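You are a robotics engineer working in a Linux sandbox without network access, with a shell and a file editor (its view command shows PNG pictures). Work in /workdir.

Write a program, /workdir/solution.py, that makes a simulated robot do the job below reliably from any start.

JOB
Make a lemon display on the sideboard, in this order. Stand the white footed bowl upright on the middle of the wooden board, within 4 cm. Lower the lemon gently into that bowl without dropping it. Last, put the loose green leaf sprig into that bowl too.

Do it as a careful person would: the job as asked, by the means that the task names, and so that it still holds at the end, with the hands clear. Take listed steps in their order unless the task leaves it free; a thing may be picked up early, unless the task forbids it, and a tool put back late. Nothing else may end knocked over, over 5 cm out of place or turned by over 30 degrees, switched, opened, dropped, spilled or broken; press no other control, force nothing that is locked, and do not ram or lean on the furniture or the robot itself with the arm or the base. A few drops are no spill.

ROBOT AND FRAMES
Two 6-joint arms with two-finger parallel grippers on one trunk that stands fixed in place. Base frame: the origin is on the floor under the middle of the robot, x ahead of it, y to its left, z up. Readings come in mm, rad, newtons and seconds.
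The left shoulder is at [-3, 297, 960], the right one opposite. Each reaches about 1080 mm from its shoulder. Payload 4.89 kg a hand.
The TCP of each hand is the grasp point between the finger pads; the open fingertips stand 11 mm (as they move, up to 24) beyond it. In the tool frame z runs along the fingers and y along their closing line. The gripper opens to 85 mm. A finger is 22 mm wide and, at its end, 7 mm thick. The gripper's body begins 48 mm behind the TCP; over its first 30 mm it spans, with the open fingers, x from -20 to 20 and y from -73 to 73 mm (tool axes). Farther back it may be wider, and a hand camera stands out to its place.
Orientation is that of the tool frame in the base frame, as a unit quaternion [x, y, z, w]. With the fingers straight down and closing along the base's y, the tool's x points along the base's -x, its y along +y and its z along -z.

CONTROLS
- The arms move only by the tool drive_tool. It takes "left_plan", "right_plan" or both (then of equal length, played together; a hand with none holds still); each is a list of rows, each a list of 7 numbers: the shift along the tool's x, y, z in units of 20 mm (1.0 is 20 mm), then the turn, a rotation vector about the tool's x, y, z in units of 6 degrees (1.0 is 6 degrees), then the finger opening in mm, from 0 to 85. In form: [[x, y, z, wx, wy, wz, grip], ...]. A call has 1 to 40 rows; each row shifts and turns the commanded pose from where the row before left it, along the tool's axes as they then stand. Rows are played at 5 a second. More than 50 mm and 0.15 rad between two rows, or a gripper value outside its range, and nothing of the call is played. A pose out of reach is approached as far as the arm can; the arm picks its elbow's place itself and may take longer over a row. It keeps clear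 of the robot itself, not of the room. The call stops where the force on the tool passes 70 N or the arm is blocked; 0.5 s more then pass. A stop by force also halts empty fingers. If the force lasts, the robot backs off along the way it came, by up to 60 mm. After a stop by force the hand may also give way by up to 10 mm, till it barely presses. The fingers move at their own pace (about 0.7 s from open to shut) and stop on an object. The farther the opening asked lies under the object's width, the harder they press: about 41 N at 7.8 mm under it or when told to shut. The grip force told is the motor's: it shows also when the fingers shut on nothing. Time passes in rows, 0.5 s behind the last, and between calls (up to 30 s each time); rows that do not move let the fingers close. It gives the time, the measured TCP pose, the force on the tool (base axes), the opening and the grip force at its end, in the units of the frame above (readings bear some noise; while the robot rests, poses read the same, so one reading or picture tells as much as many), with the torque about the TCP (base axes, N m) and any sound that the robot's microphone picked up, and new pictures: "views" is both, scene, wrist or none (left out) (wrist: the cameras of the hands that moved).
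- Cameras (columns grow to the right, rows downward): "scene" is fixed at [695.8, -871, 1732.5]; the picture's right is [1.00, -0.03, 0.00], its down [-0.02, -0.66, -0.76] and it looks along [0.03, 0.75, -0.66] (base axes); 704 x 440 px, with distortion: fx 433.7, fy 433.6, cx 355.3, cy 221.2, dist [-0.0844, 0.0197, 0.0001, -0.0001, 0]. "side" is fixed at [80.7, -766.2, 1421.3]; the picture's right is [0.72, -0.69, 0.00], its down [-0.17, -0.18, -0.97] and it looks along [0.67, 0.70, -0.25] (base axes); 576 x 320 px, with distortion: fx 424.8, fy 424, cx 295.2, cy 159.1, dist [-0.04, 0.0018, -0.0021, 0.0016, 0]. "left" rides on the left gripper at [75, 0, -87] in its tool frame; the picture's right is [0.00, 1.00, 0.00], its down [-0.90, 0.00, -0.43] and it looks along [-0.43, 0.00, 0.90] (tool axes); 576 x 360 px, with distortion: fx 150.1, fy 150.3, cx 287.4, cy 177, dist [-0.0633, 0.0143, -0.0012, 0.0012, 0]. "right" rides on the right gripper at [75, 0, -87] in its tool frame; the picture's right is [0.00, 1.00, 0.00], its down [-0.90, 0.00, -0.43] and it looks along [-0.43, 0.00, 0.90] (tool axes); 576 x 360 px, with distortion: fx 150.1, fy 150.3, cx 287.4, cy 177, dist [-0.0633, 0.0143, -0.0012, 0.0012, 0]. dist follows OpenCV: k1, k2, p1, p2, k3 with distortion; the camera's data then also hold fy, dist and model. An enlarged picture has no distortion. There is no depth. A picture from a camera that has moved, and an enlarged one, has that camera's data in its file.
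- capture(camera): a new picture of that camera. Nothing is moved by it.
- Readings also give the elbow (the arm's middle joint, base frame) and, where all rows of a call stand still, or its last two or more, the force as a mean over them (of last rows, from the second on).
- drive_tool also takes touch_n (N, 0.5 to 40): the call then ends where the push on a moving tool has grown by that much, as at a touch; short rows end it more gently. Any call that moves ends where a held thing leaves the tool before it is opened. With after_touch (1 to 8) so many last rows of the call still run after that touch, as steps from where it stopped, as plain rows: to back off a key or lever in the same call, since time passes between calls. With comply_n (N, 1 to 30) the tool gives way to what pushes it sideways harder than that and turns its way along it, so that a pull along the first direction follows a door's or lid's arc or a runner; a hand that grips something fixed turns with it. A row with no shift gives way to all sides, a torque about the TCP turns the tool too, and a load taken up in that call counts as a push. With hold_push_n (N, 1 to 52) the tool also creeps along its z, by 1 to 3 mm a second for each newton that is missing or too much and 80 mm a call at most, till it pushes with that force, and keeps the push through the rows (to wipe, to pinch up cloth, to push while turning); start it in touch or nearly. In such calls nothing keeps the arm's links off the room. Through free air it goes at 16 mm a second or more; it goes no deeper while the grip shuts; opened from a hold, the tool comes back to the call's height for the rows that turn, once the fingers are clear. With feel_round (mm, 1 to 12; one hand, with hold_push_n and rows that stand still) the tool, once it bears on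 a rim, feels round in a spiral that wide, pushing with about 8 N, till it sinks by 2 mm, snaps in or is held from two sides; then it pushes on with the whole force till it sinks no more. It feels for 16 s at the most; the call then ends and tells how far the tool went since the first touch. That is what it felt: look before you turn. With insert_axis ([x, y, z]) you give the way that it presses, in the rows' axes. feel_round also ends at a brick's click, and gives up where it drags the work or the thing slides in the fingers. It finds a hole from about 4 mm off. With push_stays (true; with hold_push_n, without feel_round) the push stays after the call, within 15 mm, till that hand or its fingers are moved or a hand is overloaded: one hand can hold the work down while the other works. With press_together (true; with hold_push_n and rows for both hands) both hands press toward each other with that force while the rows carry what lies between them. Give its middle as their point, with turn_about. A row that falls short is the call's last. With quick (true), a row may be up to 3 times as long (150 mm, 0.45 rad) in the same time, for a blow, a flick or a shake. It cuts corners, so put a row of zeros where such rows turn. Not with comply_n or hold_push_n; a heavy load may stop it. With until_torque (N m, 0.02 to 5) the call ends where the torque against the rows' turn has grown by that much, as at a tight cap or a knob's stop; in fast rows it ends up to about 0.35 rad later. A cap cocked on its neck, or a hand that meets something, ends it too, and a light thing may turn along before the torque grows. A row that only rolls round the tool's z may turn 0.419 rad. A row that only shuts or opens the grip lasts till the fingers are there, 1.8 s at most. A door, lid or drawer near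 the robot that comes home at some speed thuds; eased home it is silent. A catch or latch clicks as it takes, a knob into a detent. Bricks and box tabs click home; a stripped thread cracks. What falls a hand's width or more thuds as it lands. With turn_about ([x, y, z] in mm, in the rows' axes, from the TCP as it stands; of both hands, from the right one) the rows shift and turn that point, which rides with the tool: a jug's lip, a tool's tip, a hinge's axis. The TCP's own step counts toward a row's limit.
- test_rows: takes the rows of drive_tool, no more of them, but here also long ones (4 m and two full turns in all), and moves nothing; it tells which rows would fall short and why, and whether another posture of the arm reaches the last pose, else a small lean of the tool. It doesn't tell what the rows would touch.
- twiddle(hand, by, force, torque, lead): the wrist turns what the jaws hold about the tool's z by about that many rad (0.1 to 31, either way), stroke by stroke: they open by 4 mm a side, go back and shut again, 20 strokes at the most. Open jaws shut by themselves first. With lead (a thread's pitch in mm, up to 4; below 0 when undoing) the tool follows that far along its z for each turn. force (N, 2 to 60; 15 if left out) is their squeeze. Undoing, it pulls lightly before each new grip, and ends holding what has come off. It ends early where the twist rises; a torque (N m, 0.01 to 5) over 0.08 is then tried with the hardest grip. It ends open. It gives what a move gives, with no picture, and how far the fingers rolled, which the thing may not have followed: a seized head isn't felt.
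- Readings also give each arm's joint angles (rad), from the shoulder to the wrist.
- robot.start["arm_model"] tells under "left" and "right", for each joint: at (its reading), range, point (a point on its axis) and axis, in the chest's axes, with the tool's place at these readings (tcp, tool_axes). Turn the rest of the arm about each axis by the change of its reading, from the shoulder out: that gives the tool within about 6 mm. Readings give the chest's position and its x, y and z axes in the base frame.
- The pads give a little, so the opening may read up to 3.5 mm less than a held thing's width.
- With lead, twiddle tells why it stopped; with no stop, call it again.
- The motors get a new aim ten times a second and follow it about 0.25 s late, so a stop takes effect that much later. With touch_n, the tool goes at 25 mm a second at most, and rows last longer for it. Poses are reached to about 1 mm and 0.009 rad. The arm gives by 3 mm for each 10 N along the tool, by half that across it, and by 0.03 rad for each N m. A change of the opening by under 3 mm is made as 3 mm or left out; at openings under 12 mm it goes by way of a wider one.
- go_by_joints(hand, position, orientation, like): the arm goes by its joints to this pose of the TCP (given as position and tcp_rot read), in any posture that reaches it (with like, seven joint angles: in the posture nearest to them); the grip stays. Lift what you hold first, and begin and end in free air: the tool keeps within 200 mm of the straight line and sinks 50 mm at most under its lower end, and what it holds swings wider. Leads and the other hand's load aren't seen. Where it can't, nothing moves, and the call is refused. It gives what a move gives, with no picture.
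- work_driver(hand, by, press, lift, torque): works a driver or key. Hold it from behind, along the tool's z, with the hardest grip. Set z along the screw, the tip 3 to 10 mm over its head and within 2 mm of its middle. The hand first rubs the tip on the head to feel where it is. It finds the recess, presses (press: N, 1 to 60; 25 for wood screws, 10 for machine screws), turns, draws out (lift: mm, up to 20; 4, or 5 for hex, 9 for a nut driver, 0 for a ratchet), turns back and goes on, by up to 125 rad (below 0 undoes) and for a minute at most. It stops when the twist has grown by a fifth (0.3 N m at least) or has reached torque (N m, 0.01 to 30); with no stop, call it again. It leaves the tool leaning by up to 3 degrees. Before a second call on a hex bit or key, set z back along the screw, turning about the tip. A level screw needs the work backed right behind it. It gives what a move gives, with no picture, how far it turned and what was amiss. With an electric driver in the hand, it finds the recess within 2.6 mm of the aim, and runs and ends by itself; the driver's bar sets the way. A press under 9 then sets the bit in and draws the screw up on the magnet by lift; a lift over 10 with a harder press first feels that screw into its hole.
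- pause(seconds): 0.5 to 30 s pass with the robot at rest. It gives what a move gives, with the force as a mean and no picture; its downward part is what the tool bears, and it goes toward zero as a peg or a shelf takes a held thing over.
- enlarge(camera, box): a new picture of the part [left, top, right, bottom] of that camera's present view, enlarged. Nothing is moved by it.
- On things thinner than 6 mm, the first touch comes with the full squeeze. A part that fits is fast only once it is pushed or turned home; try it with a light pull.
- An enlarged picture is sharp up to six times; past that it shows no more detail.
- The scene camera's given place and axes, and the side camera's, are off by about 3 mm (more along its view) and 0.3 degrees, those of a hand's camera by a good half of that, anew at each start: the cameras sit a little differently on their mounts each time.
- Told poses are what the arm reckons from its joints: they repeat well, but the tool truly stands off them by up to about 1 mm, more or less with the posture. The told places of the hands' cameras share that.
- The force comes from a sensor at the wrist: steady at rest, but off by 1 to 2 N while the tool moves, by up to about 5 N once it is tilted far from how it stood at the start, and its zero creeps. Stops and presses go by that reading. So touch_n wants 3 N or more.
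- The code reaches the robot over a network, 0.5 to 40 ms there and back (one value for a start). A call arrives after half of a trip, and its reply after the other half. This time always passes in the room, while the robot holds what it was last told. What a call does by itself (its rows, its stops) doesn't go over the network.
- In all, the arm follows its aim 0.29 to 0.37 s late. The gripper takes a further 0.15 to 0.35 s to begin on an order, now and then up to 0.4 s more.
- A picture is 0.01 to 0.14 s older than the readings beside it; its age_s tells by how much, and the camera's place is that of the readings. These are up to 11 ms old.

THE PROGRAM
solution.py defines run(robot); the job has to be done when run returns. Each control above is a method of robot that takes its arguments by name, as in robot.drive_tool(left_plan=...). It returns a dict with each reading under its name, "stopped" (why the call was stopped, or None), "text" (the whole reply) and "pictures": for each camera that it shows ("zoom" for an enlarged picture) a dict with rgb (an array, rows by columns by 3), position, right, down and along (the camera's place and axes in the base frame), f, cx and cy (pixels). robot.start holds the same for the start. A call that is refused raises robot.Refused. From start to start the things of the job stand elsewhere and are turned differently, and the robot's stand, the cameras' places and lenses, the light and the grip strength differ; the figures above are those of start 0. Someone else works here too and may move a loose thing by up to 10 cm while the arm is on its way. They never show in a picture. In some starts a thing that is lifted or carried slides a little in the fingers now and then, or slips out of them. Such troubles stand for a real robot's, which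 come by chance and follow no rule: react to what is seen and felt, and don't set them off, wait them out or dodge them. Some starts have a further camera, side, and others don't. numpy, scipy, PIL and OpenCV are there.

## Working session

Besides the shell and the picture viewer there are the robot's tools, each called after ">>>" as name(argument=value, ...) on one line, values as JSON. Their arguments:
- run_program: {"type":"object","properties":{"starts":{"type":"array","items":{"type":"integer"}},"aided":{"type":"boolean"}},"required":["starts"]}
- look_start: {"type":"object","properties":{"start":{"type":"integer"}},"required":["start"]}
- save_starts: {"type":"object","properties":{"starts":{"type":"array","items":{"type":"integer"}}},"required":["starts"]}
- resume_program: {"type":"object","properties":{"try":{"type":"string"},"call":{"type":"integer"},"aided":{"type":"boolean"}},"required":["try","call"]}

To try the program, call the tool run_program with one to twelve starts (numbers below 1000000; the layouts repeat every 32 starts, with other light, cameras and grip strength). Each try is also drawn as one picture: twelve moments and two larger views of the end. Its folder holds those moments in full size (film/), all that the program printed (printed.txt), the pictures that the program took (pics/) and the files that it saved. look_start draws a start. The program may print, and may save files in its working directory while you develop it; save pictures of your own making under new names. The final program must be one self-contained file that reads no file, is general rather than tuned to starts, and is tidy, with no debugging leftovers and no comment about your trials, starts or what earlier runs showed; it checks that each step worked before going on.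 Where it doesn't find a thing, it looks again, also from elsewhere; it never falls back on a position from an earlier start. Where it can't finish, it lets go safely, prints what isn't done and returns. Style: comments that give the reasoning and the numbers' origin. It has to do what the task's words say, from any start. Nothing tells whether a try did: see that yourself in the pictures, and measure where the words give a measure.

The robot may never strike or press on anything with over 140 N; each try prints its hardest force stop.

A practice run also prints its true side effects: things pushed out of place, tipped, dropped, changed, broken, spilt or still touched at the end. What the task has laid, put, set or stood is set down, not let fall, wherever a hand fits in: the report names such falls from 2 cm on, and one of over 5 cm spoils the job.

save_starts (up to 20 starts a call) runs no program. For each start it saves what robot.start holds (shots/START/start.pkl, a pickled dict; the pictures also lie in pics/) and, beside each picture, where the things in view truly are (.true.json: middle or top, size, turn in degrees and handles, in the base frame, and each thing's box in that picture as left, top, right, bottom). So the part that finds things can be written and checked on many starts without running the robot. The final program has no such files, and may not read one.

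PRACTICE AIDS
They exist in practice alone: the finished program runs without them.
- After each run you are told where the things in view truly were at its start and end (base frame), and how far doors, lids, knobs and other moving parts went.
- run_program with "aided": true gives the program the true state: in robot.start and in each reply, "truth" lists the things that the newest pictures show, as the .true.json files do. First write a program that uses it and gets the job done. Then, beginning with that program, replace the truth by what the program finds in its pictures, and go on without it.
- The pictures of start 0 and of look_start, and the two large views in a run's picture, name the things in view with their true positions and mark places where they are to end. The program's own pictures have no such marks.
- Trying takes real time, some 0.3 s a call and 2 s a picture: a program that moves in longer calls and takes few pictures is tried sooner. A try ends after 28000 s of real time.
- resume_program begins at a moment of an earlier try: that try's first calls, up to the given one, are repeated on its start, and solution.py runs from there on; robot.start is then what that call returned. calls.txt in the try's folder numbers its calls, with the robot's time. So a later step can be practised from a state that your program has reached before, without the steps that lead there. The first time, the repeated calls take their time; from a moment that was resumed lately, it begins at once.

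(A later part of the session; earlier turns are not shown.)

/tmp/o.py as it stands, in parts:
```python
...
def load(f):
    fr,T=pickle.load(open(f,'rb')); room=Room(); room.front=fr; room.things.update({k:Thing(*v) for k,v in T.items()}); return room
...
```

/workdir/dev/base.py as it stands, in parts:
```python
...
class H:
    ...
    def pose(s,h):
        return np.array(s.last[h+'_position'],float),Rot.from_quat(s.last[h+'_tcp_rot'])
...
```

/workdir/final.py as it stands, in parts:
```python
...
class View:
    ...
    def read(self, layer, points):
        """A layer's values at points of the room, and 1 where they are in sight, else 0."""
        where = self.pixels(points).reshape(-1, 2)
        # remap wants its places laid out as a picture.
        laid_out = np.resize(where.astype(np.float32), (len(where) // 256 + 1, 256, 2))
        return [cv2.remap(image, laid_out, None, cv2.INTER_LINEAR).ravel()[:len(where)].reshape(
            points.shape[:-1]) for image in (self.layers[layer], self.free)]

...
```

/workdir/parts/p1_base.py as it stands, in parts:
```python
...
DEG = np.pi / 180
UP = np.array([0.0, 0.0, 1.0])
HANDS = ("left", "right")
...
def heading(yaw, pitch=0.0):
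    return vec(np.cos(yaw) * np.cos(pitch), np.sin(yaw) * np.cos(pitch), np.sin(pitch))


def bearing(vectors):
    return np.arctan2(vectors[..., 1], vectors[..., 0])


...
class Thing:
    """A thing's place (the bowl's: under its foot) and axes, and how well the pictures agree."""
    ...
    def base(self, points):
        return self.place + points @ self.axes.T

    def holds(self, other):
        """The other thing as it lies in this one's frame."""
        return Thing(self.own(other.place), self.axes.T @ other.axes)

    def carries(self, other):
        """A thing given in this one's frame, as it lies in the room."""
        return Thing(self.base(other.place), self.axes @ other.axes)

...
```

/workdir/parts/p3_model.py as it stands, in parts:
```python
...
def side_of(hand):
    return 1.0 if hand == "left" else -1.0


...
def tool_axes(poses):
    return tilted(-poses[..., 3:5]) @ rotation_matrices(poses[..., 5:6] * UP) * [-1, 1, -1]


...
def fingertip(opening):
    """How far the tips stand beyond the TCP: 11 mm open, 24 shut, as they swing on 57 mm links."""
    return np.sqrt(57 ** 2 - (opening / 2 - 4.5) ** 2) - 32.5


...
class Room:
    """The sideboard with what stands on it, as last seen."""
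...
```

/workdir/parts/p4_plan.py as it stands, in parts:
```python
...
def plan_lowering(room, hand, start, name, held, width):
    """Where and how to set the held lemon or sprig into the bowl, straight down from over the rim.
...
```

```bash
cd /workdir; cat parts/p4_plan.py; cat dev/debug.py; cat dev/sm.py
```

```text
# ---------------------------------------------------------------------------------- planning

GOOD_GAP = 12.0     # at a grasp or a set-down: thrice what a close look is off by
ROUTE_GAP = 20.0    # on the way, where the arm lags and things were seen from afar
STANDOFF = 90.0     # the open fingertips wait some 25 mm clear of the lemon or the rim
CARRY_Z = BOARD_Z + ROUTE_GAP + 6   # of the bowl's foot: low, so that a slip does no harm


@dataclass
class Reach:
    """A pose at a thing, the straight way out from it, and the fingers' opening for that way."""
    hand: str
    pose: np.ndarray
    way_out: np.ndarray
    opening: float
    cost: float

    @property
    def hover(self):
        return shifted(self.pose, self.way_out)


def draws(count, *ranges):
    """The same random numbers each time, so that like scenes get like plans."""
    random = np.random.default_rng(0)
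    return [random.uniform(low, high, count) for low, high in ranges]


def attitudes(hand, place, count, most_lean):
    """Poses at one place with any yaw and any lean up to the given one."""
    lean, toward, yaw = draws(count, (0, most_lean), (-np.pi, np.pi), (-np.pi, np.pi))
    return unwound(hand, vec(*place, lean * np.cos(toward), lean * np.sin(toward), yaw))


def choose(room, hand, poses, ways_out, costs, opening, balls, skip, start, least_gap=0.0):
    """The cheapest pose with a clear way in. Tight gaps and a long way from start cost extra."""
    ways_out = np.broadcast_to(ways_out, poses[:, :3].shape)
    costs = costs + 0.01 * travel_length(start, shifted(poses, ways_out))
    order = np.argsort(costs)
    order = order[np.isfinite(costs[order]) & arm_joints(hand, poses[order])[1]][:6000]
    # First the poses alone are tried, then the whole way in for the best of them.
    for shares, keep in ((np.array([0.0]), 250), (np.linspace(0, 1, 7), 1)):
        paths = shifted(poses[order, None], shares[:, None] * ways_out[order, None])
        gaps = room.clearance(hand, paths, balls, skip, reaching=True).min(axis=1)
        order, gaps = order[gaps > least_gap], gaps[gaps > least_gap]
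        if not len(order):
            return None
        totals = costs[order] + 0.3 * np.maximum(GOOD_GAP - gaps, 0) ** 2
        order = order[np.argsort(totals)[:keep]]
    return Reach(hand, poses[order[0]], ways_out[order[0]], opening, totals.min())


def cheapest(reaches):
    return min(filter(None, reaches), key=lambda reach: reach.cost, default=None)


def turned_poses(poses, yaws, pivot, target):
    """Poses turned about the vertical through pivot and then shifted with it to target."""
    lean = turned(vec(poses[..., 3], poses[..., 4], 0), yaws)[..., :2]
    return np.concatenate([target + turned(poses[..., :3] - pivot, yaws), lean,
                           (poses[..., 5] + yaws)[..., None]], axis=-1)


def bowl_carries(pose, foot, target):
    """Hand poses that bring the bowl's foot to target; it is round, so it may turn on the way."""
    yaws = np.linspace(-45, 45, 19) * DEG
    return turned_poses(pose, yaws, foot, target), 0.05 * np.abs(yaws) / DEG


def plan_bowl_grasp(room, hand, start):
    """The stem is thicker than the fingers open, so they pinch the wall, as deep as the palm lets.

    Hanging from its rim the bowl sags by about 5 degrees, and the hand leans that much further
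    than the wall to carry it level. Tipping the hand along the rim gets it in under the shelf,
    at the price of a shallower hold.
    """
    bowl, board = room.things["bowl"], room.things["board"]
    toward, tip, side = grid(np.arange(-90, 91, 6) * DEG, np.arange(-30, 31, 6) * DEG, (-1, 1)).T
    down_wall = heading(toward, WALL_LEAN - np.pi / 2)
    closing = side[:, None] * heading(toward, WALL_LEAN + 5 * DEG)
    fingers = (np.cos(tip)[:, None] * heading(toward, WALL_LEAN + 5 * DEG - np.pi / 2)
               + np.sin(tip)[:, None] * heading(toward + np.pi / 2))
    depth = 41 * np.cos(tip) - 20 * np.abs(np.sin(tip))
    tcp = bowl.base(RIM_HEIGHT * UP) - RIM_RADIUS * heading(toward) + depth[:, None] * down_wall
    axes = np.stack([np.cross(closing, fingers), closing, fingers], axis=-1)
    poses = unwound(hand, pose_of(tcp, axes))

    # Only holds from which the bowl can be lifted, and set down on the board, are of use.
    balls = hand_balls(44)
    over_board = bowl_carries(poses[:, None], bowl.place, vec(*board.place[:2], CARRY_Z))
    lifted = shifted(poses, (CARRY_Z - bowl.place[2]) * UP)
    gap = np.minimum(room.clearance(hand, lifted, balls, ["bowl"]),
                     room.clearance(hand, over_board[0][:, ::3], balls, ["bowl"]).max(axis=1))
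    costs = np.abs(tip) / DEG + np.where(gap > 5, np.maximum(ROUTE_GAP + 5 - gap, 0), np.inf)
    return choose(room, hand, poses, -STANDOFF * down_wall, costs, 44, balls, ["bowl"], start)


def plan_lemon_grasp(room, hand, start):
    """Across its waist and mid-pad if there is room, else aslant, off centre or less wide open.

    The best of a wide draw, even one that overlaps the room a little, is improved by ever
    narrower draws round it, which finds the few ways into a tight corner.
    """
    lemon = room.things["lemon"]
    jitter = vec(*draws(500, *[(-4, 4)] * 3, *[(-8 * DEG, 8 * DEG)] * 3))
    jitter[0] = 0

    def plan(opening):
        poses = attitudes(hand, lemon.place, 4000, 60 * DEG)
        for spread, least_gap in ((1, -15), (1, -10), (0.5, -5), (0, 0)):
            axes = tool_axes(poses)
            x, y, z = np.einsum("nij,ni->jn", axes, lemon.place - poses[:, :3])
            aslant = np.abs(axes[..., 1] @ lemon.axes[:, 0])
            spare = opening - 2 * (np.maximum(LEMON_RADIUS, LEMON_HALF_LENGTH * aslant) + np.abs(y))
            costs = (25 * aslant ** 2 + np.maximum(22 - spare, 0)
                     + 0.3 * (x ** 2 + y ** 2 + z ** 2)
                     + 0.1 * norm(poses[:, 3:5]) / DEG + 30 * np.abs(axes[:, 2, 1]))
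            # The pads are 22 mm wide and, on the lemon, reach 18 mm beyond the TCP.
            costs[(spare < 6) | (np.abs(x) > 5) | (z > 9)] = np.inf
            reach = choose(room, hand, poses, -STANDOFF * axes[..., 2], costs, opening,
                           hand_balls(opening, 56), ["lemon"], start, least_gap)
            if reach is None:
                break
            poses = reach.pose + spread * jitter
        return reach

    return cheapest(plan(opening) for opening in (85, 77, 70))


def plan_sprig_grasp(room, hand, start):
    """By the edges of one of the two leaves that leave room for a finger on either side.

    It is best taken with the camera over its other leaves, where it stays in sight.
    """
    sprig = room.things["sprig"]
    tip, roll, side = grid(np.arange(-36, 37, 4) * DEG, np.arange(-8, 9, 4) * DEG, (-1, 1)).T
    reaches = []
    # The leaf's middle and direction, its width, and a cost for lying far from the sprig's middle.
    for middle, direction, width, cost in (((39, 4, 0), 5, 34, 0), ((-53, 26, 0), 104, 25, 12)):
        midrib = bearing(sprig.axes @ heading(direction * DEG))
        axes = Rotation.from_euler("ZXY", vec(midrib + (side > 0) * np.pi, roll, tip)).as_matrix()
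        axes = axes * [-1, 1, -1]
        # The tips' lowest corner passes 3 mm over what the sprig lies on, under the leaf's edge.
        rise = 3 + 11 * np.abs(axes[:, 2, 0]) + (width / 2 + 7) * np.abs(axes[:, 2, 1])
        # Fingers that lean back over the other leaves move toward this one's point, to clear them.
        outward = 9 * np.maximum(axes[..., 2] @ heading(midrib), 0)
        tips = (sprig.base(np.array(middle)) + outward[:, None] * heading(midrib)
                + (rise - SPRIG_HALF_HEIGHT)[:, None] * UP)
        poses = unwound(hand, pose_of(tips - fingertip(width) * axes[..., 2], axes))
        costs = cost + 0.3 * np.abs(tip) / DEG + np.abs(roll) / DEG + 6 * (side > 0)
        skip = ["sprig"] + ["board"] * int(sprig.place[2] > BOARD_Z)
        reaches.append(choose(room, hand, poses, -STANDOFF * axes[..., 2], costs, width + 18,
                              hand_balls(width + 18, width), skip, start))
    return cheapest(reaches)


def bowl_floor(radial):
    """Height of the bowl's inside over its foot at a distance from its axis."""
    return np.interp(radial, *BOWL_SECTION[:7:-1].T, right=np.inf)


def plan_lowering(room, hand, start, name, held, width):
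    """Where and how to set the held lemon or sprig into the bowl, straight down from over the rim.

    For each trial pose the load is lowered till one of its balls meets the bowl or the lemon.
    The sprig should get as low as it can, so that it has nowhere left to fall. The lemon goes
    to one side of the flat floor, lying level, which leaves the other side to the sprig.
    """
    bowl, balls = room.things["bowl"], LOAD_BALLS[name]
    poses = attitudes(hand, bowl.place, 60000, 50 * DEG)
    *_, offset, toward = draws(len(poses), *[(0, 1)] * 3, (0, 50), (-np.pi, np.pi))
    poses[:, :3] += offset[:, None] * heading(toward) - tool_axes(poses) @ held.place
    reached = np.flatnonzero(arm_joints(hand, shifted(poses, (RIM_HEIGHT + 45) * UP))[1])[:12000]
    poses, offset = poses[reached], offset[reached]
    axes = tool_axes(poses)
    centres = placed(held.base(balls[:, :3]), poses[:, :3], axes)
    radial = norm(centres[..., :2] - bowl.place[:2]) + 4    # the bowl's place is known to 4 mm
    rest = np.max([bowl_floor(radial + balls[:, 3] * np.sin(slope)) + balls[:, 3] * np.cos(slope)
                   for slope in np.array([0, 35, 70]) * DEG], axis=0) + bowl.place[2]
    if name == "sprig":
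        lemon = room.things["lemon"]
        for ball in LOAD_BALLS["lemon"]:
            centre = lemon.base(ball[:3])
            over = (ball[3] + balls[:, 3] + 3) ** 2 - norm(centres[..., :2] - centre[:2]) ** 2
            rest = np.maximum(rest, np.where(over > 0, centre[2] + np.sqrt(np.abs(over)), 0))
    height = np.minimum(np.max(rest - centres[..., 2], axis=1), RIM_HEIGHT)
    poses[:, 2] += height
    if name == "sprig":
        costs = height - FLOOR_HEIGHT
    else:
        costs = 0.4 * (50 - offset) + 25 * np.abs((axes @ held.axes[:, 0])[:, 2])
    costs = np.where(height < RIM_HEIGHT - 15, costs + 0.05 * norm(poses[:, 3:5]) / DEG, np.inf)

    # At the hover the load and the fingertips are a good ROUTE_GAP over the rim.
    lowest = np.minimum(np.min(centres[..., 2] - balls[:, 3], axis=1) + height, poses[:, 2] - 30)
    rise = bowl.place[2] + RIM_HEIGHT + ROUTE_GAP + 5 - lowest
    opening = min(width + 14, FULL_OPENING)
    return choose(room, hand, poses, rise[:, None] * UP, costs, opening,
                  hand_balls(opening, width), [], start)


def plan_laying(room, hand, start, taken, place):
    """A free spot on the top for a load that was taken from place, to lie as it lay there.

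    Near the middle of the front edge both hands reach it. 75 mm from everything else lets the
    sprig lie clear, and 120 mm leaves room for any grasp.
    """
    x, y, yaw = grid(room.front + np.arange(90, 300, 20), np.arange(-500, 501, 20),
                     np.arange(0, 360, 30) * DEG).T
    targets = vec(x, y, place[2] - room.support_z(place) + TOP_Z)
    free = np.min([room.thing_distance(name, vec(x, y, TOP_Z + height)) for name in room.things
                   for height in (10, 120)], axis=0)
    costs = np.where(free > 75, 0.1 * norm(vec(x - room.front, y)) + 0.2 * np.maximum(120 - free, 0),
                     np.inf)
    poses = unwound(hand, turned_poses(taken.pose, yaw, place, targets))
    return choose(room, hand, poses, STANDOFF * UP, costs, taken.opening, hand_balls(taken.opening),
                  [], start)


def plan_look(room, hand, start, target):
    """A pose from which the camera looks steeply down on target, past the fingers."""
    poses = attitudes(hand, target, 6000, 50 * DEG)
    *_, back, x, y = draws(len(poses), *[(0, 1)] * 3, (170, 260), (0, 70), (-40, 40))
    axes = tool_axes(poses)
    poses[:, :3] -= (axes @ vec(x, y, back)[..., None])[..., 0]
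    sight = unit(target - poses[:, :3] - axes @ BODY_BALLS[2, :3])
    costs = np.arccos(-sight[:, 2]) / DEG
    return choose(room, hand, poses, 20 * axes[..., 2], costs, FULL_OPENING,
                  hand_balls(FULL_OPENING), [], start)


def plan_route(room, hand, start, goal, balls, level):
    """The shortest of many routes over two corners that keeps ROUTE_GAP, else the roomiest.

    Near an end that is itself tighter than that, it only has to gain room steadily.
    """
    size, *numbers = draws(800, (0, 1), *[(-250, 80), (-120, 120), (0, 280), (0, 0.5)] * 2)
    corners = []
    for (x, y, z, share), near, far in ((numbers[:4], start, goal), (numbers[4:], goal, start)):
        detour = size[:, None] * vec(x, y, 0 if level else z)
        corners.append(shifted(near + share[:, None] * (far - near), detour))
    routes = np.stack(np.broadcast_arrays(start, *corners, goal), axis=1)
    routes[0, 1:3] = goal
    routes = routes[np.argsort(travel_length(routes[:, :-1], routes[:, 1:]).sum(axis=1))]

    end_gaps = np.maximum(room.clearance(hand, np.array([start, goal]), balls), -10)
    shares = np.linspace(0, 1, 31)[1:, None]
    best, best_slack = None, 5 - ROUTE_GAP
    for batch in [routes[:1]] + np.array_split(routes[1:], 32):
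        poses = batch[:, :-1, None] + shares * np.diff(batch, axis=1)[:, :, None]
        needed = np.minimum(ROUTE_GAP, np.minimum(
            end_gaps[0] + 0.1 * travel_length(start, poses),
            end_gaps[1] + 0.1 * travel_length(goal, poses)) - 3)
        slack = np.minimum(room.clearance(hand, poses, balls) - needed, 0).min(axis=(1, 2))
        if slack.max() > best_slack:
            best, best_slack = batch[np.argmax(slack), 1:], slack.max()
        if best_slack == 0:
            break
    return best



# ==== DEBUG (development only)
import pickle as _pk, time as _time, traceback as _tb
np.set_printoptions(precision=0, suppress=True, linewidth=200)
_S = dict(truth={}, n=0, log=open('log.txt', 'w'), t=0, all=[])
_N = {'footed bowl': 'bowl', 'chopping board': 'board', 'lemon': 'lemon', 'leaf sprig': 'sprig'}
def _log(*a): print('%5.1f' % _S['t'], *a, file=_S['log'], flush=True)
class _Spy:
    def __init__(s, r): s.r = r; s.start = r.start; s.Refused = r.Refused; s.see(r.start)
    def see(s, rep):
        _S['t'] = rep.get('time', _S['t'])
        for t in rep.get('truth') or []:
            if t['name'] in _N: _S['truth'][_N[t['name']]] = t
    def __getattr__(s, k):
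        def f(**kw):
            rep = getattr(s.r, k)(**kw); s.see(rep); _S['n'] += 1; _S['all'].append((k, {a: b for a, b in rep.items() if a not in ('pictures', 'text')}))
            if k == 'drive_tool':
                h = 'left' if 'left_plan' in kw else 'right'
                _log('  #%d' % _S['n'], h[0], len(kw[h + '_plan']), kw.get('touch_n', ''), np.array(rep[h + '_position']), 'F', np.array(rep[h + '_ft_force']), 'w', rep[h + '_gripper_width'], rep[h + '_finger_force'], (rep['stopped'] or '').replace('the force on the tool changed by as much as was asked', 'TOUCH').split(';')[0][:110], [l for l in rep['text'].split('\n') if 'sound' in l or 'short' in l] or '')
            if k == 'pause': _log('  #%d' % _S['n'], 'weigh', rep['left_mean force'][2], rep['right_mean force'][2])
            return rep
        return f
def _err(name, th):
    if th is None: return 'None'
    t = _S['truth'].get(name); o = '%s m%.2f' % (th.place, th.mark)
    if t:
        p = th.base(91 * UP) if name == 'bowl' else th.place
        o += ' err %s' % (p - np.array(t.get('centre') or t['top']))
        if name == 'bowl': o += ' tilt %.1f/%s' % (th.tilt / DEG, t['tilt'])
    return o
def _wrap(cls, name, after):
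    f = getattr(cls, name) if cls else globals()[name]
    def g(*a, **k):
        t = _time.process_time(); r = f(*a, **k); after(r, _time.process_time() - t, *a); return r
    setattr(cls, name, g) if cls else globals().__setitem__(name, g)
    return g
_wrap(Job, 'find', lambda r, t, s, name, *a: _log('find', name, _err(name, r), 't%.1f' % t))
_wrap(None, 'find_board', lambda r, t, *a: _log('board', _err('board', r)))
_wrap(None, 'find_held_bowl', lambda r, t, v, b, g: _log('held', _err('bowl', r), '| guess', _err('bowl', b), 't%.1f' % t))
_wrap(Job, 'look_into_bowl', lambda r, t, s, *a: _log('inside', s.in_bowl, _err('lemon', s.things.get('lemon'))))
def _hs(r, t, v, sprig, tool, grip):
    tr = _S['truth'].get('sprig')
    _log('hsprig', _err('sprig', r and tool.carries(r)), '| guess', _err('sprig', sprig), 'swing', r and Rotation.from_matrix(r.axes @ tool.holds(sprig).axes.T).as_rotvec() / DEG, 'tilt', r and round(tool.carries(r).tilt / DEG), tr and tr.get('tilt'), 't%.1f' % t)
_wrap(None, 'find_held_sprig', _hs)
_wrap(Job, 'lower', lambda r, t, *a: _log('lowered short %.1f' % r))
def _pl(r, t, room, hand, start, name, held, width):
    _log('lowering', name, hand, r and 'cost %.0f %s %s' % (r.cost, r.pose[:3], r.pose[3:] / DEG))
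_wrap(None, 'plan_lowering', _pl)
_wrap(Job, 'find_lemon_in_bowl', lambda r, t, s, *a: _log('inlemon', _err('lemon', s.things.get('lemon'))))
def _rooms(r, t, s):
    _log('room', s.room.front, {k: (v.place[:2].round().tolist(), round(float(v.mark), 2)) for k, v in s.things.items() if k in ('toaster', 'jar', 'timer')})
    _pk.dump((s.room.front, {k: (v.place, v.axes) for k, v in s.things.items()}), open('room%03d.pkl' % _S['n'], 'wb'))
_wrap(Job, 'survey', _rooms)
def _reach(r, t, room, hand, poses, ways, costs, opening, balls, skip, start, least=0):
    if r and least == 0: _log('plan', r.pose[:3], r.pose[3:] / DEG, 'open', round(opening), 'cost %.0f gap %.0f t%.1f' % (r.cost, room.clearance(hand, shifted(r.pose, np.linspace(0, 1, 7)[:, None] * r.way_out), balls, skip, True).min(), t))
_wrap(None, 'choose', _reach)
_ti = Trouble.__init__
Trouble.__init__ = lambda s, m: (_ti(s, m), _log('TROUBLE', m))[0]
def run(robot):
    try: Job(_Spy(robot)).work()
    finally: _pk.dump(_S['all'], open('all.pkl', 'wb'))
    print('time', _S['t'], 'calls', _S['n'])
import sys,glob,re,collections
for d in sorted(sum((glob.glob(f'/workdir/runs/{a}*') for a in sys.argv[1:]),[]),key=lambda d:(d.split('/')[-1][:3],int(d.split('start')[1].split('_')[0]))):
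    L=open(d+'/log.txt').read().split('\n'); mk=collections.defaultdict(list); er=collections.defaultdict(list); ev=[]; last=None; plans=[]; low=[]
    for i,l in enumerate(L):
        m=re.match(r' *([\d.]+) (?:find )?(bowl|board|lemon|sprig|held) (\[.*?\]|None)(?: m([\d.]+))?(?: err \[(.*?)\])?',l)
        if m:
            if m[3]=='None': ev.append(f'{m[1]}:{m[2]}None'); continue
            mk[m[2]].append(float(m[4]))
            if m[5]: e=[float(x) for x in m[5].split()]; er[m[2]].append((e[0]**2+e[1]**2)**.5)
        if 'TROUBLE' in l: ev.append(l.strip())
        if ('stopped' in l and 'TOUCH' not in l) or 'sound' in l or ('short' in l and 'lowered' not in l): ev.append(re.sub(' +',' ',l)[:170])
        m=re.search(r'lowered short (\S+)',l)
        if m: low.append(m[1])
        m=re.search(r'cost (\S+) gap (\S+)',l)
        if m: plans.append(int(m[2]))
    print(d.split('/')[-1],' '.join(f'{k} {min(v):.2f}/{max(er[k] or [0]):.0f}' for k,v in mk.items()),'gap',min(plans or [0]),'low',*low)
    for e in ev[:7]: print('    ',e)
```

```bash
cd /workdir; ls runs/019_start33; grep -v '^ *[0-9.]*   #' runs/019_start33/log.txt | tail -32 | cut -c1-170; tail -12 runs/019_start33/log.txt | cut -c1-100 >/dev/null; grep -n "lowered" -B4 -A4 runs/019_start33/log.txt | tail -10 | cut -c1-140
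```

```text
all.pkl
calls.txt
film
film.png
log.txt
pics
printed.txt
room006.pkl
room047.pkl
room077.pkl
room116.pkl
room139.pkl
room169.pkl
solution.py
255.1 lowered short -0.8
265.2 plan [ 800. -172. 1232.] [   8.   19. -138.] open 85 cost 12 gap 33 t0.2
272.6 find bowl [ 862. -126.  936.] m0.55 err [-3.  0.  0.] tilt 0.0/0 t0.2
272.6 inlemon [ 905. -156. 1060.] m0.70 err [-1.  1.  0.]
272.6 inside {'lemon'} [ 905. -156. 1060.] m0.70 err [-1.  1.  0.]
280.4 find bowl [ 861. -129.  936.] m0.54 err [-4. -2.  0.] tilt 0.0/0 t4.5
280.4 board [ 865. -123.  925.] m0.78 err [ -1.   2. -11.]
280.4 find sprig [739. 177. 923.] m0.64 err [ 0. -3.  2.] t3.1
280.4 room 650.0 {'toaster': ([1000.0, 489.0], 1.0), 'timer': ([1104.0, 96.0], 0.79), 'jar': ([1099.0, -162.0], 0.66)}
280.4 plan [773. 172. 942.] [20. -3. -9.] open 52 cost 13 gap 15 t0.0
280.4 plan [694. 211. 943.] [-0. 12. 90.] open 43 cost 23 gap 13 t0.0
297.1 find sprig [738. 179. 923.] m0.74 err [-1. -1.  2.] t0.6
297.1 plan [772. 174. 942.] [20. -3. -9.] open 52 cost 6 gap 15 t0.0
297.1 plan [693. 213. 943.] [-0. 12. 90.] open 43 cost 19 gap 13 t0.0
303.2 find sprig [738. 179. 923.] m0.70 err [-0. -1.  2.] t0.6
308.8 plan [ 851.  -73. 1098.] [ 8. 42. 84.] open 46 cost 45 gap 12 t0.6
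308.8 lowering sprig right cost 45 [ 851.  -73. 1098.] [ 8. 42. 84.]
308.8 plan [ 881. -121. 1105.] [ 44. -21.  48.] open 46 cost 72 gap 11 t0.1
308.8 lowering sprig left cost 72 [ 881. -121. 1105.] [ 44. -21.  48.]
318.6 find bowl [ 866. -134.  936.] m0.41 err [ 0. -7.  0.] tilt 0.0/0 t0.3
318.6 inlemon [ 902. -159. 1060.] m0.75 err [-4. -2.  0.]
318.6 hsprig [ 849. -101. 1174.] m1.00 err [-1. -3.  4.] | guess [ 850.  -99. 1171.] m1.00 err [-0. -1.  1.] swing [ 2. -4. -0.] tilt 27 20 t1.0
318.6 plan [ 832.  -85. 1096.] [  9.  30. 106.] open 46 cost 49 gap 12 t0.6
318.6 lowering sprig right cost 49 [ 832.  -85. 1096.] [  9.  30. 106.]
332.5 lowered short -4.3
339.6 plan [ 793.  -99. 1246.] [ 20.  -3. 164.] open 85 cost 10 gap 39 t0.2
343.8 find bowl [ 861. -127.  936.] m0.57 err [-4.  0.  0.] tilt 0.0/0 t0.2
343.8 inlemon [ 902. -156. 1060.] m0.69 err [-4.  1.  0.]
343.8 inside {'lemon', 'sprig'} [ 902. -156. 1060.] m0.69 err [-4.  1.  0.]
352.8 find bowl [ 861. -129.  936.] m0.55 err [-4. -2.  0.] tilt 0.0/0 t4.7
352.8 board [ 864. -123.  925.] m0.78 err [ -2.   2. -11.]
352.8 room 650.0 {'toaster': ([1000.0, 489.0], 1.0), 'timer': ([1104.0, 96.0], 0.79), 'jar': ([1097.0, -163.0], 0.66)}
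--
194-318.6 lowering sprig right cost 49 [ 832.  -85. 1096.] [  9.  30. 106.]
195-323.1   #154 r 7  [ 832.  -86. 1192.] F [-1.  1.  0.] w 32.0 26.5  
196-326.9   #155 r 16 3 [ 833.  -85. 1118.] F [-1.  1.  1.] w 32.0 25.9  
197-332.5   #156 r 38 3 [ 833.  -83. 1091.] F [-2.  0.  1.] w 32.0 25.9 stopped in row 26 (right hand): TOUCH 
198:332.5 lowered short -4.3
199-333.7   #157 r 1  [ 833.  -84. 1092.] F [-2.  0.  1.] w 46.4 0.0  
200-335.7   #158 r 7 8 [ 830.  -96. 1113.] F [-2.  0.  0.] w 46.4 0.1  
201-339.6   #159 r 17 8 [ 829.  -98. 1193.] F [-2.  0.  1.] w 46.4 0.1  
202-339.6 plan [ 793.  -99. 1246.] [ 20.  -3. 164.] open 85 cost 10 gap 39 t0.2
```

```bash
cd /workdir; cat parts/p2_vision.py
```

```text
# ------------------------------------------------------------------------------------ seeing

class View:
    """A picture with its camera's data, sorted into the colours that tell the things apart."""

    def __init__(self, picture, cast=None):
        self.eye = np.asarray(picture["position"], float)
        self.axes = np.array([picture["right"], picture["down"], picture["along"]], float)
        self.focal = np.array([picture["f"], picture.get("fy", picture["f"])])
        self.middle = np.array([picture["cx"], picture["cy"]])
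        self.dist = picture.get("dist", np.zeros(5))
        rgb = cv2.GaussianBlur(picture["rgb"].astype(np.float32) + 1, (0, 0), 0.6)
        self.free = np.ones(rgb.shape[:2], np.float32)

        # Top and walls are grey and fill much of a wide picture: they give the camera's colour
        # cast and its exposure. An enlarged picture takes the cast of its wide one.
        self.cast = np.ones(3, np.float32) if cast is None else cast
        for spread in (0.35, 0.2):
            even = rgb / self.cast
            high, low = even.max(axis=2), even.min(axis=2)
            grey = rgb[(high > 70) & (rgb.max(axis=2) < 250) & (high - low < spread * high)]
            if cast is None and len(grey):
                self.cast = np.median(grey / grey.mean(axis=1, keepdims=True), axis=0)
        level = np.percentile(grey.mean(axis=1), 60) if len(grey) else 200
        hsv = cv2.cvtColor(rgb / self.cast / np.float32(level), cv2.COLOR_RGB2HSV)
        hue, saturation, value = cv2.split(hsv)

        # Hues in degrees, each range a little wider than the thing's own in sun and shade.
        yellow = (hue > 39) & (hue < 62) & (saturation > 0.55) & (value > 0.35)
        dark = (value < 0.45) & (saturation < 0.3) | (value < 0.15)
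        gap = np.ones([2 * int(self.focal[0] / 60) + 1] * 2, np.uint8)  # the toaster's slot frames
        colours = {
            "wood": (hue > 21) & (hue < 43) & (saturation > 0.24) & (value > 0.5) & ~yellow,
            "yellow": yellow,
            "green": (hue >= 58) & (hue < 150) & (saturation > 0.2) & (value > 0.12) & ~yellow,
            "red": (np.abs(hue - 180) > 166) & (saturation > 0.55) & (value > 0.35),
            "dark": cv2.morphologyEx(dark.astype(np.uint8), cv2.MORPH_CLOSE, gap),
            "pale": (value > 0.6) & (saturation < 0.22),
        }
        self.layers = {name: cv2.GaussianBlur(mask.astype(np.float32), (0, 0), 0.7) * 2 - 1
                       for name, mask in colours.items()}
        self.layers["light"] = np.log(rgb.mean(axis=2))

    def pixels(self, points):
        """Where points fall in the picture (OpenCV's lens model); far outside if unseen."""
        x, y, depth = np.moveaxis((points - self.eye) @ self.axes.T, -1, 0)
        ahead = np.hypot(x, y) < 2.3 * depth    # the lens model holds out to the corners only
        depth = np.where(ahead, depth, 1e9)
        x, y = x / depth, y / depth
        k1, k2, p1, p2, k3 = self.dist
        r2 = x * x + y * y
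        gain = 1 + r2 * (k1 + r2 * (k2 + r2 * k3))
        bent = vec(x * gain + 2 * p1 * x * y + p2 * (r2 + 2 * x * x),
                   y * gain + 2 * p2 * x * y + p1 * (r2 + 2 * y * y))
        return np.where(ahead[..., None], self.middle + self.focal * bent, -1e4)

    def read(self, layer, points):
        """A layer's values at points of the room, and 1 where they are in sight, else 0."""
        where = self.pixels(points).reshape(-1, 2)
        # remap wants its places laid out as a picture.
        laid_out = np.resize(where.astype(np.float32), (len(where) // 256 + 1, 256, 2))
        return [cv2.remap(image, laid_out, None, cv2.INTER_LINEAR).ravel()[:len(where)].reshape(
            points.shape[:-1]) for image in (self.layers[layer], self.free)]

    def weight(self, points):
        """Pixels per mm at these points: sharper views count for more."""
        return self.focal[0] / norm(points - self.eye)

    def covered(self, corners):
        """The pixels that a convex body with these corners covers."""
        where = self.pixels(corners)
        where = np.round(16 * where[where[:, 0] > -1e4]).astype(np.int32)
        mask = np.zeros(self.free.shape, np.uint8)
        if len(where):
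            cv2.fillConvexPoly(mask, cv2.convexHull(where), 1, shift=4)
        return mask.view(bool)

    def blank(self, corners):
        """Leaves out what such a body hides."""
        self.free[self.covered(corners)] = 0


def vote(views, layer, points):
    """For each point: 1 where the views show the colour, -1 where not, 0 where none sees it."""
    total, weights = 0.0, 1e-3
    for view in views:
        values, seen = view.read(layer, points)
        weight = seen * view.weight(points) ** 2
        total, weights = total + weight * values, weights + weight
    return total / weights


def best_fit(score, guesses, step, keep=3):
    """The best guesses, polished by a pattern search down to a sixteenth of the steps."""
    if not len(guesses):
        return None, -1.0
    marks = np.concatenate([score(part) for part in np.array_split(guesses,
                                                                   1 + len(guesses) // 1000)])
    moves = np.array(list(itertools.product(*[(0, -s, s) if s else (0,) for s in step])))
    best, best_mark = None, -np.inf
    for guess in guesses[np.argsort(-marks)[:keep]]:
        scale = 1.0
        for _ in range(40):
            marks = score(guess + scale * moves)
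            choice = np.argmax(marks)
            guess = guess + scale * moves[choice]
            scale /= 1 if choice else 2
            if scale < 1 / 16:
                break
        if marks[choice] > best_mark:
            best, best_mark = guess, marks[choice]
    return best, best_mark


def stencil(outlines, band, count):
    """Points just inside and just outside a flat shape, denser toward its edge."""
    random = np.random.default_rng(0)
    reach = max(np.abs(outline).max() for outline in outlines) + band
    points = random.uniform(-reach, reach, (40000, 2))
    distance = np.min([outline_distance(points, outline) for outline in outlines], axis=0)
    points = vec(*points.T, 0)
    sides = []
    for side in (-1, 1):
        chance = ((side * distance > 0) & (side * distance < band)) / (np.abs(distance) + band / 4)
        sides.append(random.choice(points, count, replace=False, p=chance / chance.sum()))
    return np.array(sides)


BOARD_STENCIL = stencil([rectangle(BOARD + 8)], 40, 200)
SPRIG_STENCIL = stencil(SPRIG_OUTLINES, 14, 160)
JAR_STENCIL = stencil([circle(JAR_RADIUS + 3, 24)[:, :2]], 40, 50)
TIMER_STENCIL = stencil([circle(TIMER_RADIUS - 3, 24)[:, :2]], 25, 50)


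def spots(area, spacing, z):
    """A grid of points at one height over an area given as (x from, x to, y from, y to)."""
    return grid(np.arange(*area[:2], spacing), np.arange(*area[2:], spacing), [z])


def around(place, reach):
    return place[0] - reach, place[0] + reach, place[1] - reach, place[1] + reach


def overlap(area, other):
    return tuple(pick(a, b) for pick, a, b in zip((max, min, max, min), area, other))


def find_flat(colour, shape, area, z, spacing, yaws):
    """Fits a level shape to colour(points), from all spots of the area that might have it."""
    def score(fits):
        votes = colour(fits[:, None, None, :3] + turned(shape, fits[:, 3, None, None]))
        return (votes[:, 0].mean(axis=1) - votes[:, 1].mean(axis=1)) / 2

    seeds = spots(area, spacing, z)
    seeds = seeds[colour(seeds[:, None] + circle(0.5 * np.abs(shape[0]).max(), 8)).max(axis=1) > 0]
    guesses = np.array([(*seed, yaw) for seed in seeds for yaw in yaws])
    turn = (yaws[1] - yaws[0]) / 2 if len(yaws) > 1 else 0
    fit, mark = best_fit(score, guesses, (spacing / 2, spacing / 2, 0, turn))
    return None if fit is None else Thing(fit[:3], rotation_matrices(fit[3] * UP), mark)


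def surest(things, least):
    """The thing that fits best, if it fits well enough."""
    things = [thing for thing in things if thing is not None and thing.mark >= least]
    return max(things, key=lambda thing: thing.mark, default=None)


def find_front(views):
    """x of the sideboard's front edge, where the pale slab ends over the darker floor."""
    xs = np.arange(450.0, 760.0, 2.0)
    lines = grid(xs, np.arange(-450.0, 550.0, 10.0), [TOP_Z - TOP_THICKNESS])
    pale = vote(views, "pale", lines.reshape(len(xs), -1, 3)).mean(axis=1)
    step = np.convolve(pale, np.repeat([1, -1], 8), "valid") / 16
    return xs[np.argmax(step) + 8] if step.max() > 0.25 else None


def find_toaster(views, area):
    """It stands where the pictures are dark from the top up; its outline then places it exactly."""
    seeds = spots(area, 15, TOP_Z)
    seeds = seeds[vote(views, "dark", seeds[:, None] + np.outer((10, 95, 180), UP)).min(axis=1) > 0]
    if len(seeds) * 15 ** 2 < 0.3 * TOASTER[0] * TOASTER[1]:
        return None
    directions = heading((np.arange(16) + 0.5) * np.pi / 8)
    corners = np.sign(directions) * (TOASTER / 2 - TOASTER_CORNER)
    body = np.concatenate([
        corners + (TOASTER_CORNER - inset * TOASTER_SHOULDER) * directions + height * UP
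        for inset, height in ((0, 3), (0, TOASTER[2] - TOASTER_SHOULDER),
                              (0.3, TOASTER[2] - 0.3 * TOASTER_SHOULDER), (1, TOASTER[2]))])
    # A lemon in front of it counts neither for nor against.
    votes = [(view.layers["dark"] + (view.layers["yellow"] + 1) / 2) * view.free for view in views]

    def score(fits):
        bodies = fits[:, None, :3] + turned(body, fits[:, 3:])
        return np.array([sum(image[view.covered(points)].sum() for view, image in zip(views, votes))
                         for points in bodies])

    guesses = vec(*np.median(seeds, axis=0), np.arange(0, 180, 20) * DEG)
    fit, _ = best_fit(score, guesses, (12, 12, 0, 0.12), keep=1)
    return Thing(fit[:3], rotation_matrices(fit[3] * UP))


def find_lid(views, layer, shape, height, area):
    """The jar and the timer are known by their round coloured tops."""
    lid = find_flat(lambda points: vote(views, layer, points), shape, area, TOP_Z + height - 6, 12,
                    [0])
    return surest([lid], 0.35)


def find_board(views, area):
    """Fitted at half its thickness, where the side faces widen its outline evenly."""
    return surest([find_flat(lambda points: vote(views, "wood", points), BOARD_STENCIL, area,
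                             TOP_Z + BOARD[2] / 2, 30, np.arange(0, 180, 15) * DEG)], 0.45)


def find_sprig(views, area, support_z):
    """The sprig lying flat, either side up."""
    fits = []
    for side in (1, -1):
        flip = np.array([1, side, side])
        fit = find_flat(lambda points: vote(views, "green", points), SPRIG_STENCIL * flip, area,
                        support_z + SPRIG_HALF_HEIGHT, 12, np.arange(0, 360, 15) * DEG)
        fits.append(fit and Thing(fit.place, fit.axes * flip, fit.mark))
    return surest(fits, 0.45)


def find_held_sprig(views, sprig, tool, grip):
    """The sprig as it sits in the fingers: it may turn about the grip and slide along the pads."""
    shape = tool.own(sprig.base(SPRIG_STENCIL)) - grip

    def score(fits):
        points = placed(shape.reshape(-1, 3), grip + fits[:, :3], rotation_matrices(fits[:, 3:]))
        votes = vote(views, "green", tool.base(points)).reshape(len(fits), 2, -1)
        return (votes[:, 0].mean(axis=1) - votes[:, 1].mean(axis=1)) / 2 - 0.1 * norm(fits[:, 3:])

    guesses = grid((-8, 0, 8), [0], (0, 6), [0], np.arange(-60, 61, 10) * DEG, (-0.2, 0, 0.2))
    fit, mark = best_fit(score, guesses, (3, 0, 3, 0.06, 0.08, 0.06))
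    swing, held = rotation_matrices(fit[3:]), tool.holds(sprig)
    held = Thing(grip + fit[:3] + swing @ (held.place - grip), swing @ held.axes, mark)
    return surest([held], 0.3)


def find_lemon(views, area, z):
    """Fits the lemon's outline in every view; the thing's x axis runs through its tips."""
    directions = circle(1.0, 36)
    offsets = np.array([-7.0, -3.0, -1.0, 1.0, 3.0, 7.0])[:, None]

    def score(fits):
        centre, axis = fits[:, None, :3], heading(fits[:, None, 3], fits[:, None, 4])
        total, weights = 0.0, 1e-3
        for view in views:
            sight = unit(centre - view.eye)
            across = unit(np.cross(sight, view.axes[1]))
            out = directions[:, :1] * across + directions[:, 1:2] * np.cross(sight, across)
            # Where a tip shows beyond the ball, straight flanks run back from it to the ball.
            tip = LEMON_HALF_LENGTH * (axis - sight * np.sum(axis * sight, axis=-1, keepdims=True))
            flank = np.arccos(LEMON_RADIUS / np.maximum(norm(tip), LEMON_RADIUS))
            aside = np.arccos(np.minimum(np.abs(np.sum(out * unit(tip), axis=-1)), 1))
            radii = LEMON_RADIUS / np.cos(np.maximum(flank - aside, 0))[:, None] + offsets
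            values, seen = view.read("yellow", centre[:, None] + radii[..., None] * out[:, None])
            seen = seen.min(axis=1, keepdims=True)
            weight = view.weight(centre[:, 0])
            total = total - weight * np.mean(values * seen * np.sign(offsets), axis=(1, 2))
            weights = weights + weight * np.where(seen.any(axis=(1, 2)),
                                                  np.maximum(seen.mean(axis=(1, 2)), 0.5), 0)
        return total / weights

    seeds = spots(area, 8, z)
    seeds = seeds[vote(views, "yellow", seeds[:, None] + circle(10, 4)).mean(axis=1) > 0]
    # First the ball alone, as if its tips stood upright, and then the way that they point.
    fit, _ = best_fit(score, np.array([(*seed, 0, np.pi / 2) for seed in seeds]), (4, 4, 0, 0, 0))
    if fit is None:
        return None
    guesses = grid(*fit[:3, None], np.arange(0, 180, 15) * DEG, np.arange(-45, 46, 15) * DEG)
    fit, mark = best_fit(score, guesses, (2, 2, 0, 0.13, 0.13))
    axes = Rotation.from_euler("ZY", [fit[3], -fit[4]]).as_matrix()
    return surest([Thing(fit[:3], axes, mark)], 0.35)


def tilted(tilts):
    """Axes whose z leans toward the given level vectors by their lengths."""
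    return rotation_matrices(vec(-tilts[..., 1], tilts[..., 0], 0))


# Marks of a fitted rim: chance fits to the room's edges stay under the first. The second will do
# for the best fit of a wide search if that falls just where the bowl is expected.
RIM_MARK, EXPECTED_RIM_MARK = 0.35, 0.2


def fit_rim(views, guesses, step, keep=3):
    """The white bowl hardly differs from the top in colour, but its rim is a thin bright ring.

    A guess is the rim's middle and its tilt toward x and y. A point of the ring counts in full
    where it is 7 % brighter than its surroundings, so that no strong edge outvotes the rest.
    """
    ring = circle(1.0, 60)

    def score(fits):
        axes = np.swapaxes(tilted(fits[:, 3:]), 1, 2)
        points, tangent = fits[:, None, :3] + RIM_RADIUS * ring @ axes, np.cross(UP, ring) @ axes
        total, weights = 0.0, 1e-3
        for view in views:
            # Its surroundings lie just off the 6 mm rim to either side, two pixels at least.
            off = np.maximum(5.5, 2 / view.weight(points))[..., None]
            off = off * unit(np.cross(tangent, points - view.eye))
            light, seen = view.read("light", np.stack([points, points - off, points + off]))
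            seen = seen.min(axis=0)
            ridge = np.clip((light[0] - light[1:]) / 0.07, -1, 1).mean(axis=0)
            weight = view.weight(fits[:, :3])
            total = total + weight * np.mean(seen * ridge, axis=1)
            weights = weights + weight * np.maximum(seen.mean(axis=1), 0.6 * seen.any(axis=1))
        return total / weights

    fit, mark = best_fit(score, guesses, step, keep)
    if fit is None:
        return None
    axes = tilted(fit[3:])
    return Thing(fit[:3] - RIM_HEIGHT * axes[:, 2], axes, mark)


def find_bowl(views, area, support_z, expected):
    """The bowl standing upright at this height; expected is where it last was, if that is known."""
    seeds = spots(area, 6, support_z + RIM_HEIGHT)
    seeds = seeds[vote(views, "pale", seeds[:, None] + circle(90, 8)).mean(axis=1) > -0.3]
    bowl = fit_rim(views, np.pad(seeds, ((0, 0), (0, 2))), (3, 3, 0, 0, 0))
    as_expected = bowl and expected and norm(bowl.place - expected.place) < 15
    return surest([bowl], EXPECTED_RIM_MARK if as_expected else RIM_MARK)


def find_held_bowl(views, bowl, grip):
    """The bowl as it hangs from the fingers: it swings about the grip, and slides a little."""
    random = np.random.default_rng(0)
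    spread = random.uniform(0, 1, (6000, 1))
    swings = rotation_matrices(spread * random.normal(0, 8 * DEG, (6000, 3)))
    middles = grip + swings @ (bowl.base(RIM_HEIGHT * UP) - grip)
    middles += spread * random.normal(0, (4, 4, 6), middles.shape)
    guesses = np.c_[middles, (swings @ bowl.axes[:, 2])[:, :2]]
    return surest([fit_rim(views, guesses, (3, 3, 3, 0.025, 0.025), keep=8)], RIM_MARK)


def shows_in_bowl(views, bowl, colour):
    """Whether 500 mm2 of the colour show within the rim: an eighth of the sprig or the lemon."""
    points = spots(around(bowl.place, RIM_RADIUS), 3, bowl.place[2] + RIM_HEIGHT)
    points = points[norm((points - bowl.place)[:, :2]) < RIM_RADIUS]
    return 3 ** 2 * np.sum(vote(views, colour, points) > 0) > 500
```

```bash
cd /workdir; cat > dev/fall.py <<'E'
import sys,glob,re,pickle
for d in sorted(sum((glob.glob(f'/workdir/runs/{a}*') for a in sys.argv[1:]),[]),key=lambda d:(d.split('/')[-1][:3],int(d.split('start')[1].split('_')[0]))):
    try: L=open(d+'/log.txt').read().split('\n')
    except: continue
    out=[]
    costs=[l for l in L if 'lowering sprig' in l]
    low=[l for l in L if 'lowered short' in l]
    if not costs: continue
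    A=pickle.load(open(d+'/all.pkl','rb'))
    zs=[]
    for k,r in A:
        for t in r.get('truth') or []:
            if t['name']=='leaf sprig': zs.append((r['time'],(t.get('centre') or t['top'])[2],t.get('tilt')))
    m=re.search(r'cost (\S+) \[(.*?)\] \[(.*?)\]',costs[-1])
    hs=[l for l in L if 'hsprig' in l]
    g=re.search(r'hsprig \[(.*?)\]',hs[-1]) if hs else None
    print(d.split('/')[-1],'cost',m and m[1],m and re.sub(' +',' ',m[3]),'short',low[-1].split()[-1],'final',zs[-1][1:] if zs else None)
E
python3 dev/fall.py 018 019
```

```text
Traceback (most recent call last):
  File "/workdir/dev/fall.py", line 13, in <module>
    if t['name']=='leaf sprig': zs.append((r['time'],(t.get('centre') or t['top'])[2],t.get('tilt')))
                                           ~^^^^^^^^
KeyError: 'time'
```

```bash
cd /workdir; sed -i "s/r\['time'\]/r.get('time')/" dev/fall.py; python3 dev/fall.py 018 019
```

```text
019_start26 cost 32  29. -15. 105. short -8.6 final (1043.0, 13)
019_start30 cost 55 32. 9. -7. short -9.6 final (1056.0, 26)
019_start31 cost 32  21. -27. -86. short -3.2 final (1043.0, 13)
019_start33 cost 49  9. 30. 106. short -4.3 final (1043.0, 8)
019_start35 cost 32  19. -25. -108. short 11.7 final (1043.0, 13)
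019_start36 cost 44  6. -30. -97. short -14.4 final (1044.0, 4)
019_start37 cost 25  -5. -13. -176. short 9.4 final (1042.0, 12)
019_start38 cost 47  22. -16. -54. short -1.6 final (1050.0, 11)
019_start40 cost 32  33. -14. -53. short -14.7 final (1042.0, 11)
019_start41 cost 31  16. -31. 66. short -6.6 final (1042.0, 11)
019_start44 cost 27  17. -25. -105. short 8.0 final (1043.0, 12)
019_start47 cost 51  23. -22. 117. short -3.0 final (1048.0, 10)
```

```bash
cd /workdir; cat dev/tp.py | head -20; cat > dev/joint.py <<'E'
import sys,glob,pickle,time
sys.path.insert(0,'/workdir/dev')
exec(''.join(open(f'/workdir/parts/{p}').read() for p in ('p1_base.py','p2_vision.py','p3_model.py','p4_plan.py')))
np.set_printoptions(precision=0,suppress=True,linewidth=200)
for d in sys.argv[1:]:
    fs=sorted(glob.glob(f'/workdir/runs/{d}/room*.pkl'))
    front,th=pickle.load(open(fs[-2],'rb'))
    room=Room(); room.front=front; room.things.update({k:Thing(*v) for k,v in th.items()})
    sprig=room.things.pop('sprig'); print(d,'bowl',room.things['bowl'].place,'lemon',room.things['lemon'].place)
    for hand in HANDS:
      start=np.array([600,380,1370,.5,-.3,0])*[1,side_of(hand),1,1,side_of(hand),1]
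      for middle,direction,width in (((39,4,0),5,34),((-53,26,0),104,25)):
        for side in (-1,1):
            row=[]
            for tip in np.array([-32,-16,0,16,32])*DEG:
                midrib=bearing(sprig.axes@heading(direction*DEG))
                axes=Rotation.from_euler("ZXY",[midrib+(side>0)*np.pi,0,tip]).as_matrix()*[-1,1,-1]
                rise=3+11*abs(axes[2,0]); outward=9*max(axes[:,2]@heading(midrib),0)
                tips=sprig.base(np.array(middle))+outward*heading(midrib)+(rise-9)*UP
                tool=Thing(tips-fingertip(width)*axes[:,2],axes)
                r=plan_lowering(room,hand,start,'sprig',tool.holds(sprig),width)
                if r is None: row.append('   -   '); continue
                z=Thing(r.pose[:3],tool_axes(r.pose)).carries(tool.holds(sprig)).place[2]
                row.append('%3.0f/%3.0f'%(r.cost,z-1043))
            print(' ',hand[0],direction,side,*row)
E
python3 dev/joint.py 019_start33 019_start30 019_start47
```

```text
import sys,time,pickle,glob
src=''.join(open('/workdir/parts/'+f).read() for f in('p1_base.py','p2_vision.py','p3_model.py','p4_plan.py'))
exec(src)
from stats import truth
np.set_printoptions(precision=0,suppress=True,linewidth=200)
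def show(r,room,balls,skip):
    if r is None: return 'None'
    g=room.clearance(r.hand,shifted(r.pose,np.linspace(0,1,7)[:,None]*r.way_out),balls,skip,True).min()
    return 'c%.0f g%.0f l%.0f,%.0f y%.0f'%(r.cost,g,*(r.pose[3:]/DEG))
def tool(p): return Thing(p[:3],tool_axes(p))
def inhand(p,t): T=tool(p); return Thing(T.own(t.place),T.axes.T@t.axes)
def getroom(s):
    P=pickle.load(open(f'../shots/{s}/start.pkl','rb'))['pictures']; T=truth(s)
    try: return pickle.load(open(f'/tmp/room{s}.pkl','rb'))
    except FileNotFoundError: pass
019_start33 bowl [ 861. -129.  936.] lemon [ 905. -156. 1060.]
  l 5 -1  73/ 50  76/ 48  72/ 42  62/ 40  57/ 34
  l 5 1  58/ 35  53/ 30  50/ 26  53/ 27  63/ 38
  l 104 -1  68/ 45  62/ 34  58/ 36  58/ 36  57/ 35
  l 104 1  59/ 37  56/ 34  57/ 34  54/ 31  55/ 30
  r 5 -1  43/ 23  48/ 27  47/ 22  40/ 21  41/ 23
  r 5 1  38/ 19  36/ 17  45/ 21  47/ 29  42/ 21
  r 104 -1  43/ 23  44/ 23  45/ 24  44/ 24  45/ 26
  r 104 1  44/ 25  44/ 25  43/ 25  42/ 23  47/ 25
019_start30 bowl [806.  68. 936.] lemon [ 836.   79. 1060.]
  l 5 -1  54/ 34  57/ 35  45/ 23  44/ 24  47/ 25
  l 5 1  39/ 21  50/ 30  55/ 31  54/ 36  52/ 33
  l 104 -1  49/ 28  49/ 28  47/ 29  45/ 27  46/ 28
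  l 104 1  50/ 29  49/ 27  51/ 27  48/ 28  48/ 28
  r 5 -1  59/ 36  57/ 35  54/ 34  44/ 24  49/ 28
  r 5 1  51/ 27  48/ 24  51/ 29  55/ 34  57/ 36
  r 104 -1  49/ 28  49/ 28  49/ 28  47/ 27  51/ 30
  r 104 1  55/ 32  50/ 27  51/ 27  48/ 28  50/ 29
019_start47 bowl [765. -11. 936.] lemon [ 792.  -41. 1060.]
  l 5 -1  51/ 31  53/ 33  51/ 31  45/ 25  43/ 21
  l 5 1  44/ 24  46/ 24  49/ 28  51/ 29  49/ 29
  l 104 -1  41/ 22  48/ 26  47/ 27  44/ 24  46/ 25
  l 104 1  47/ 26  45/ 24  47/ 25  44/ 25  44/ 25
  r 5 -1  52/ 31  42/ 21  43/ 23  43/ 22  42/ 23
  r 5 1  43/ 24  36/ 17  35/ 14  44/ 25  49/ 29
  r 104 -1  42/ 22  45/ 25  47/ 27  47/ 27  46/ 25
  r 104 1  44/ 24  45/ 24  46/ 28  43/ 25  46/ 28
```

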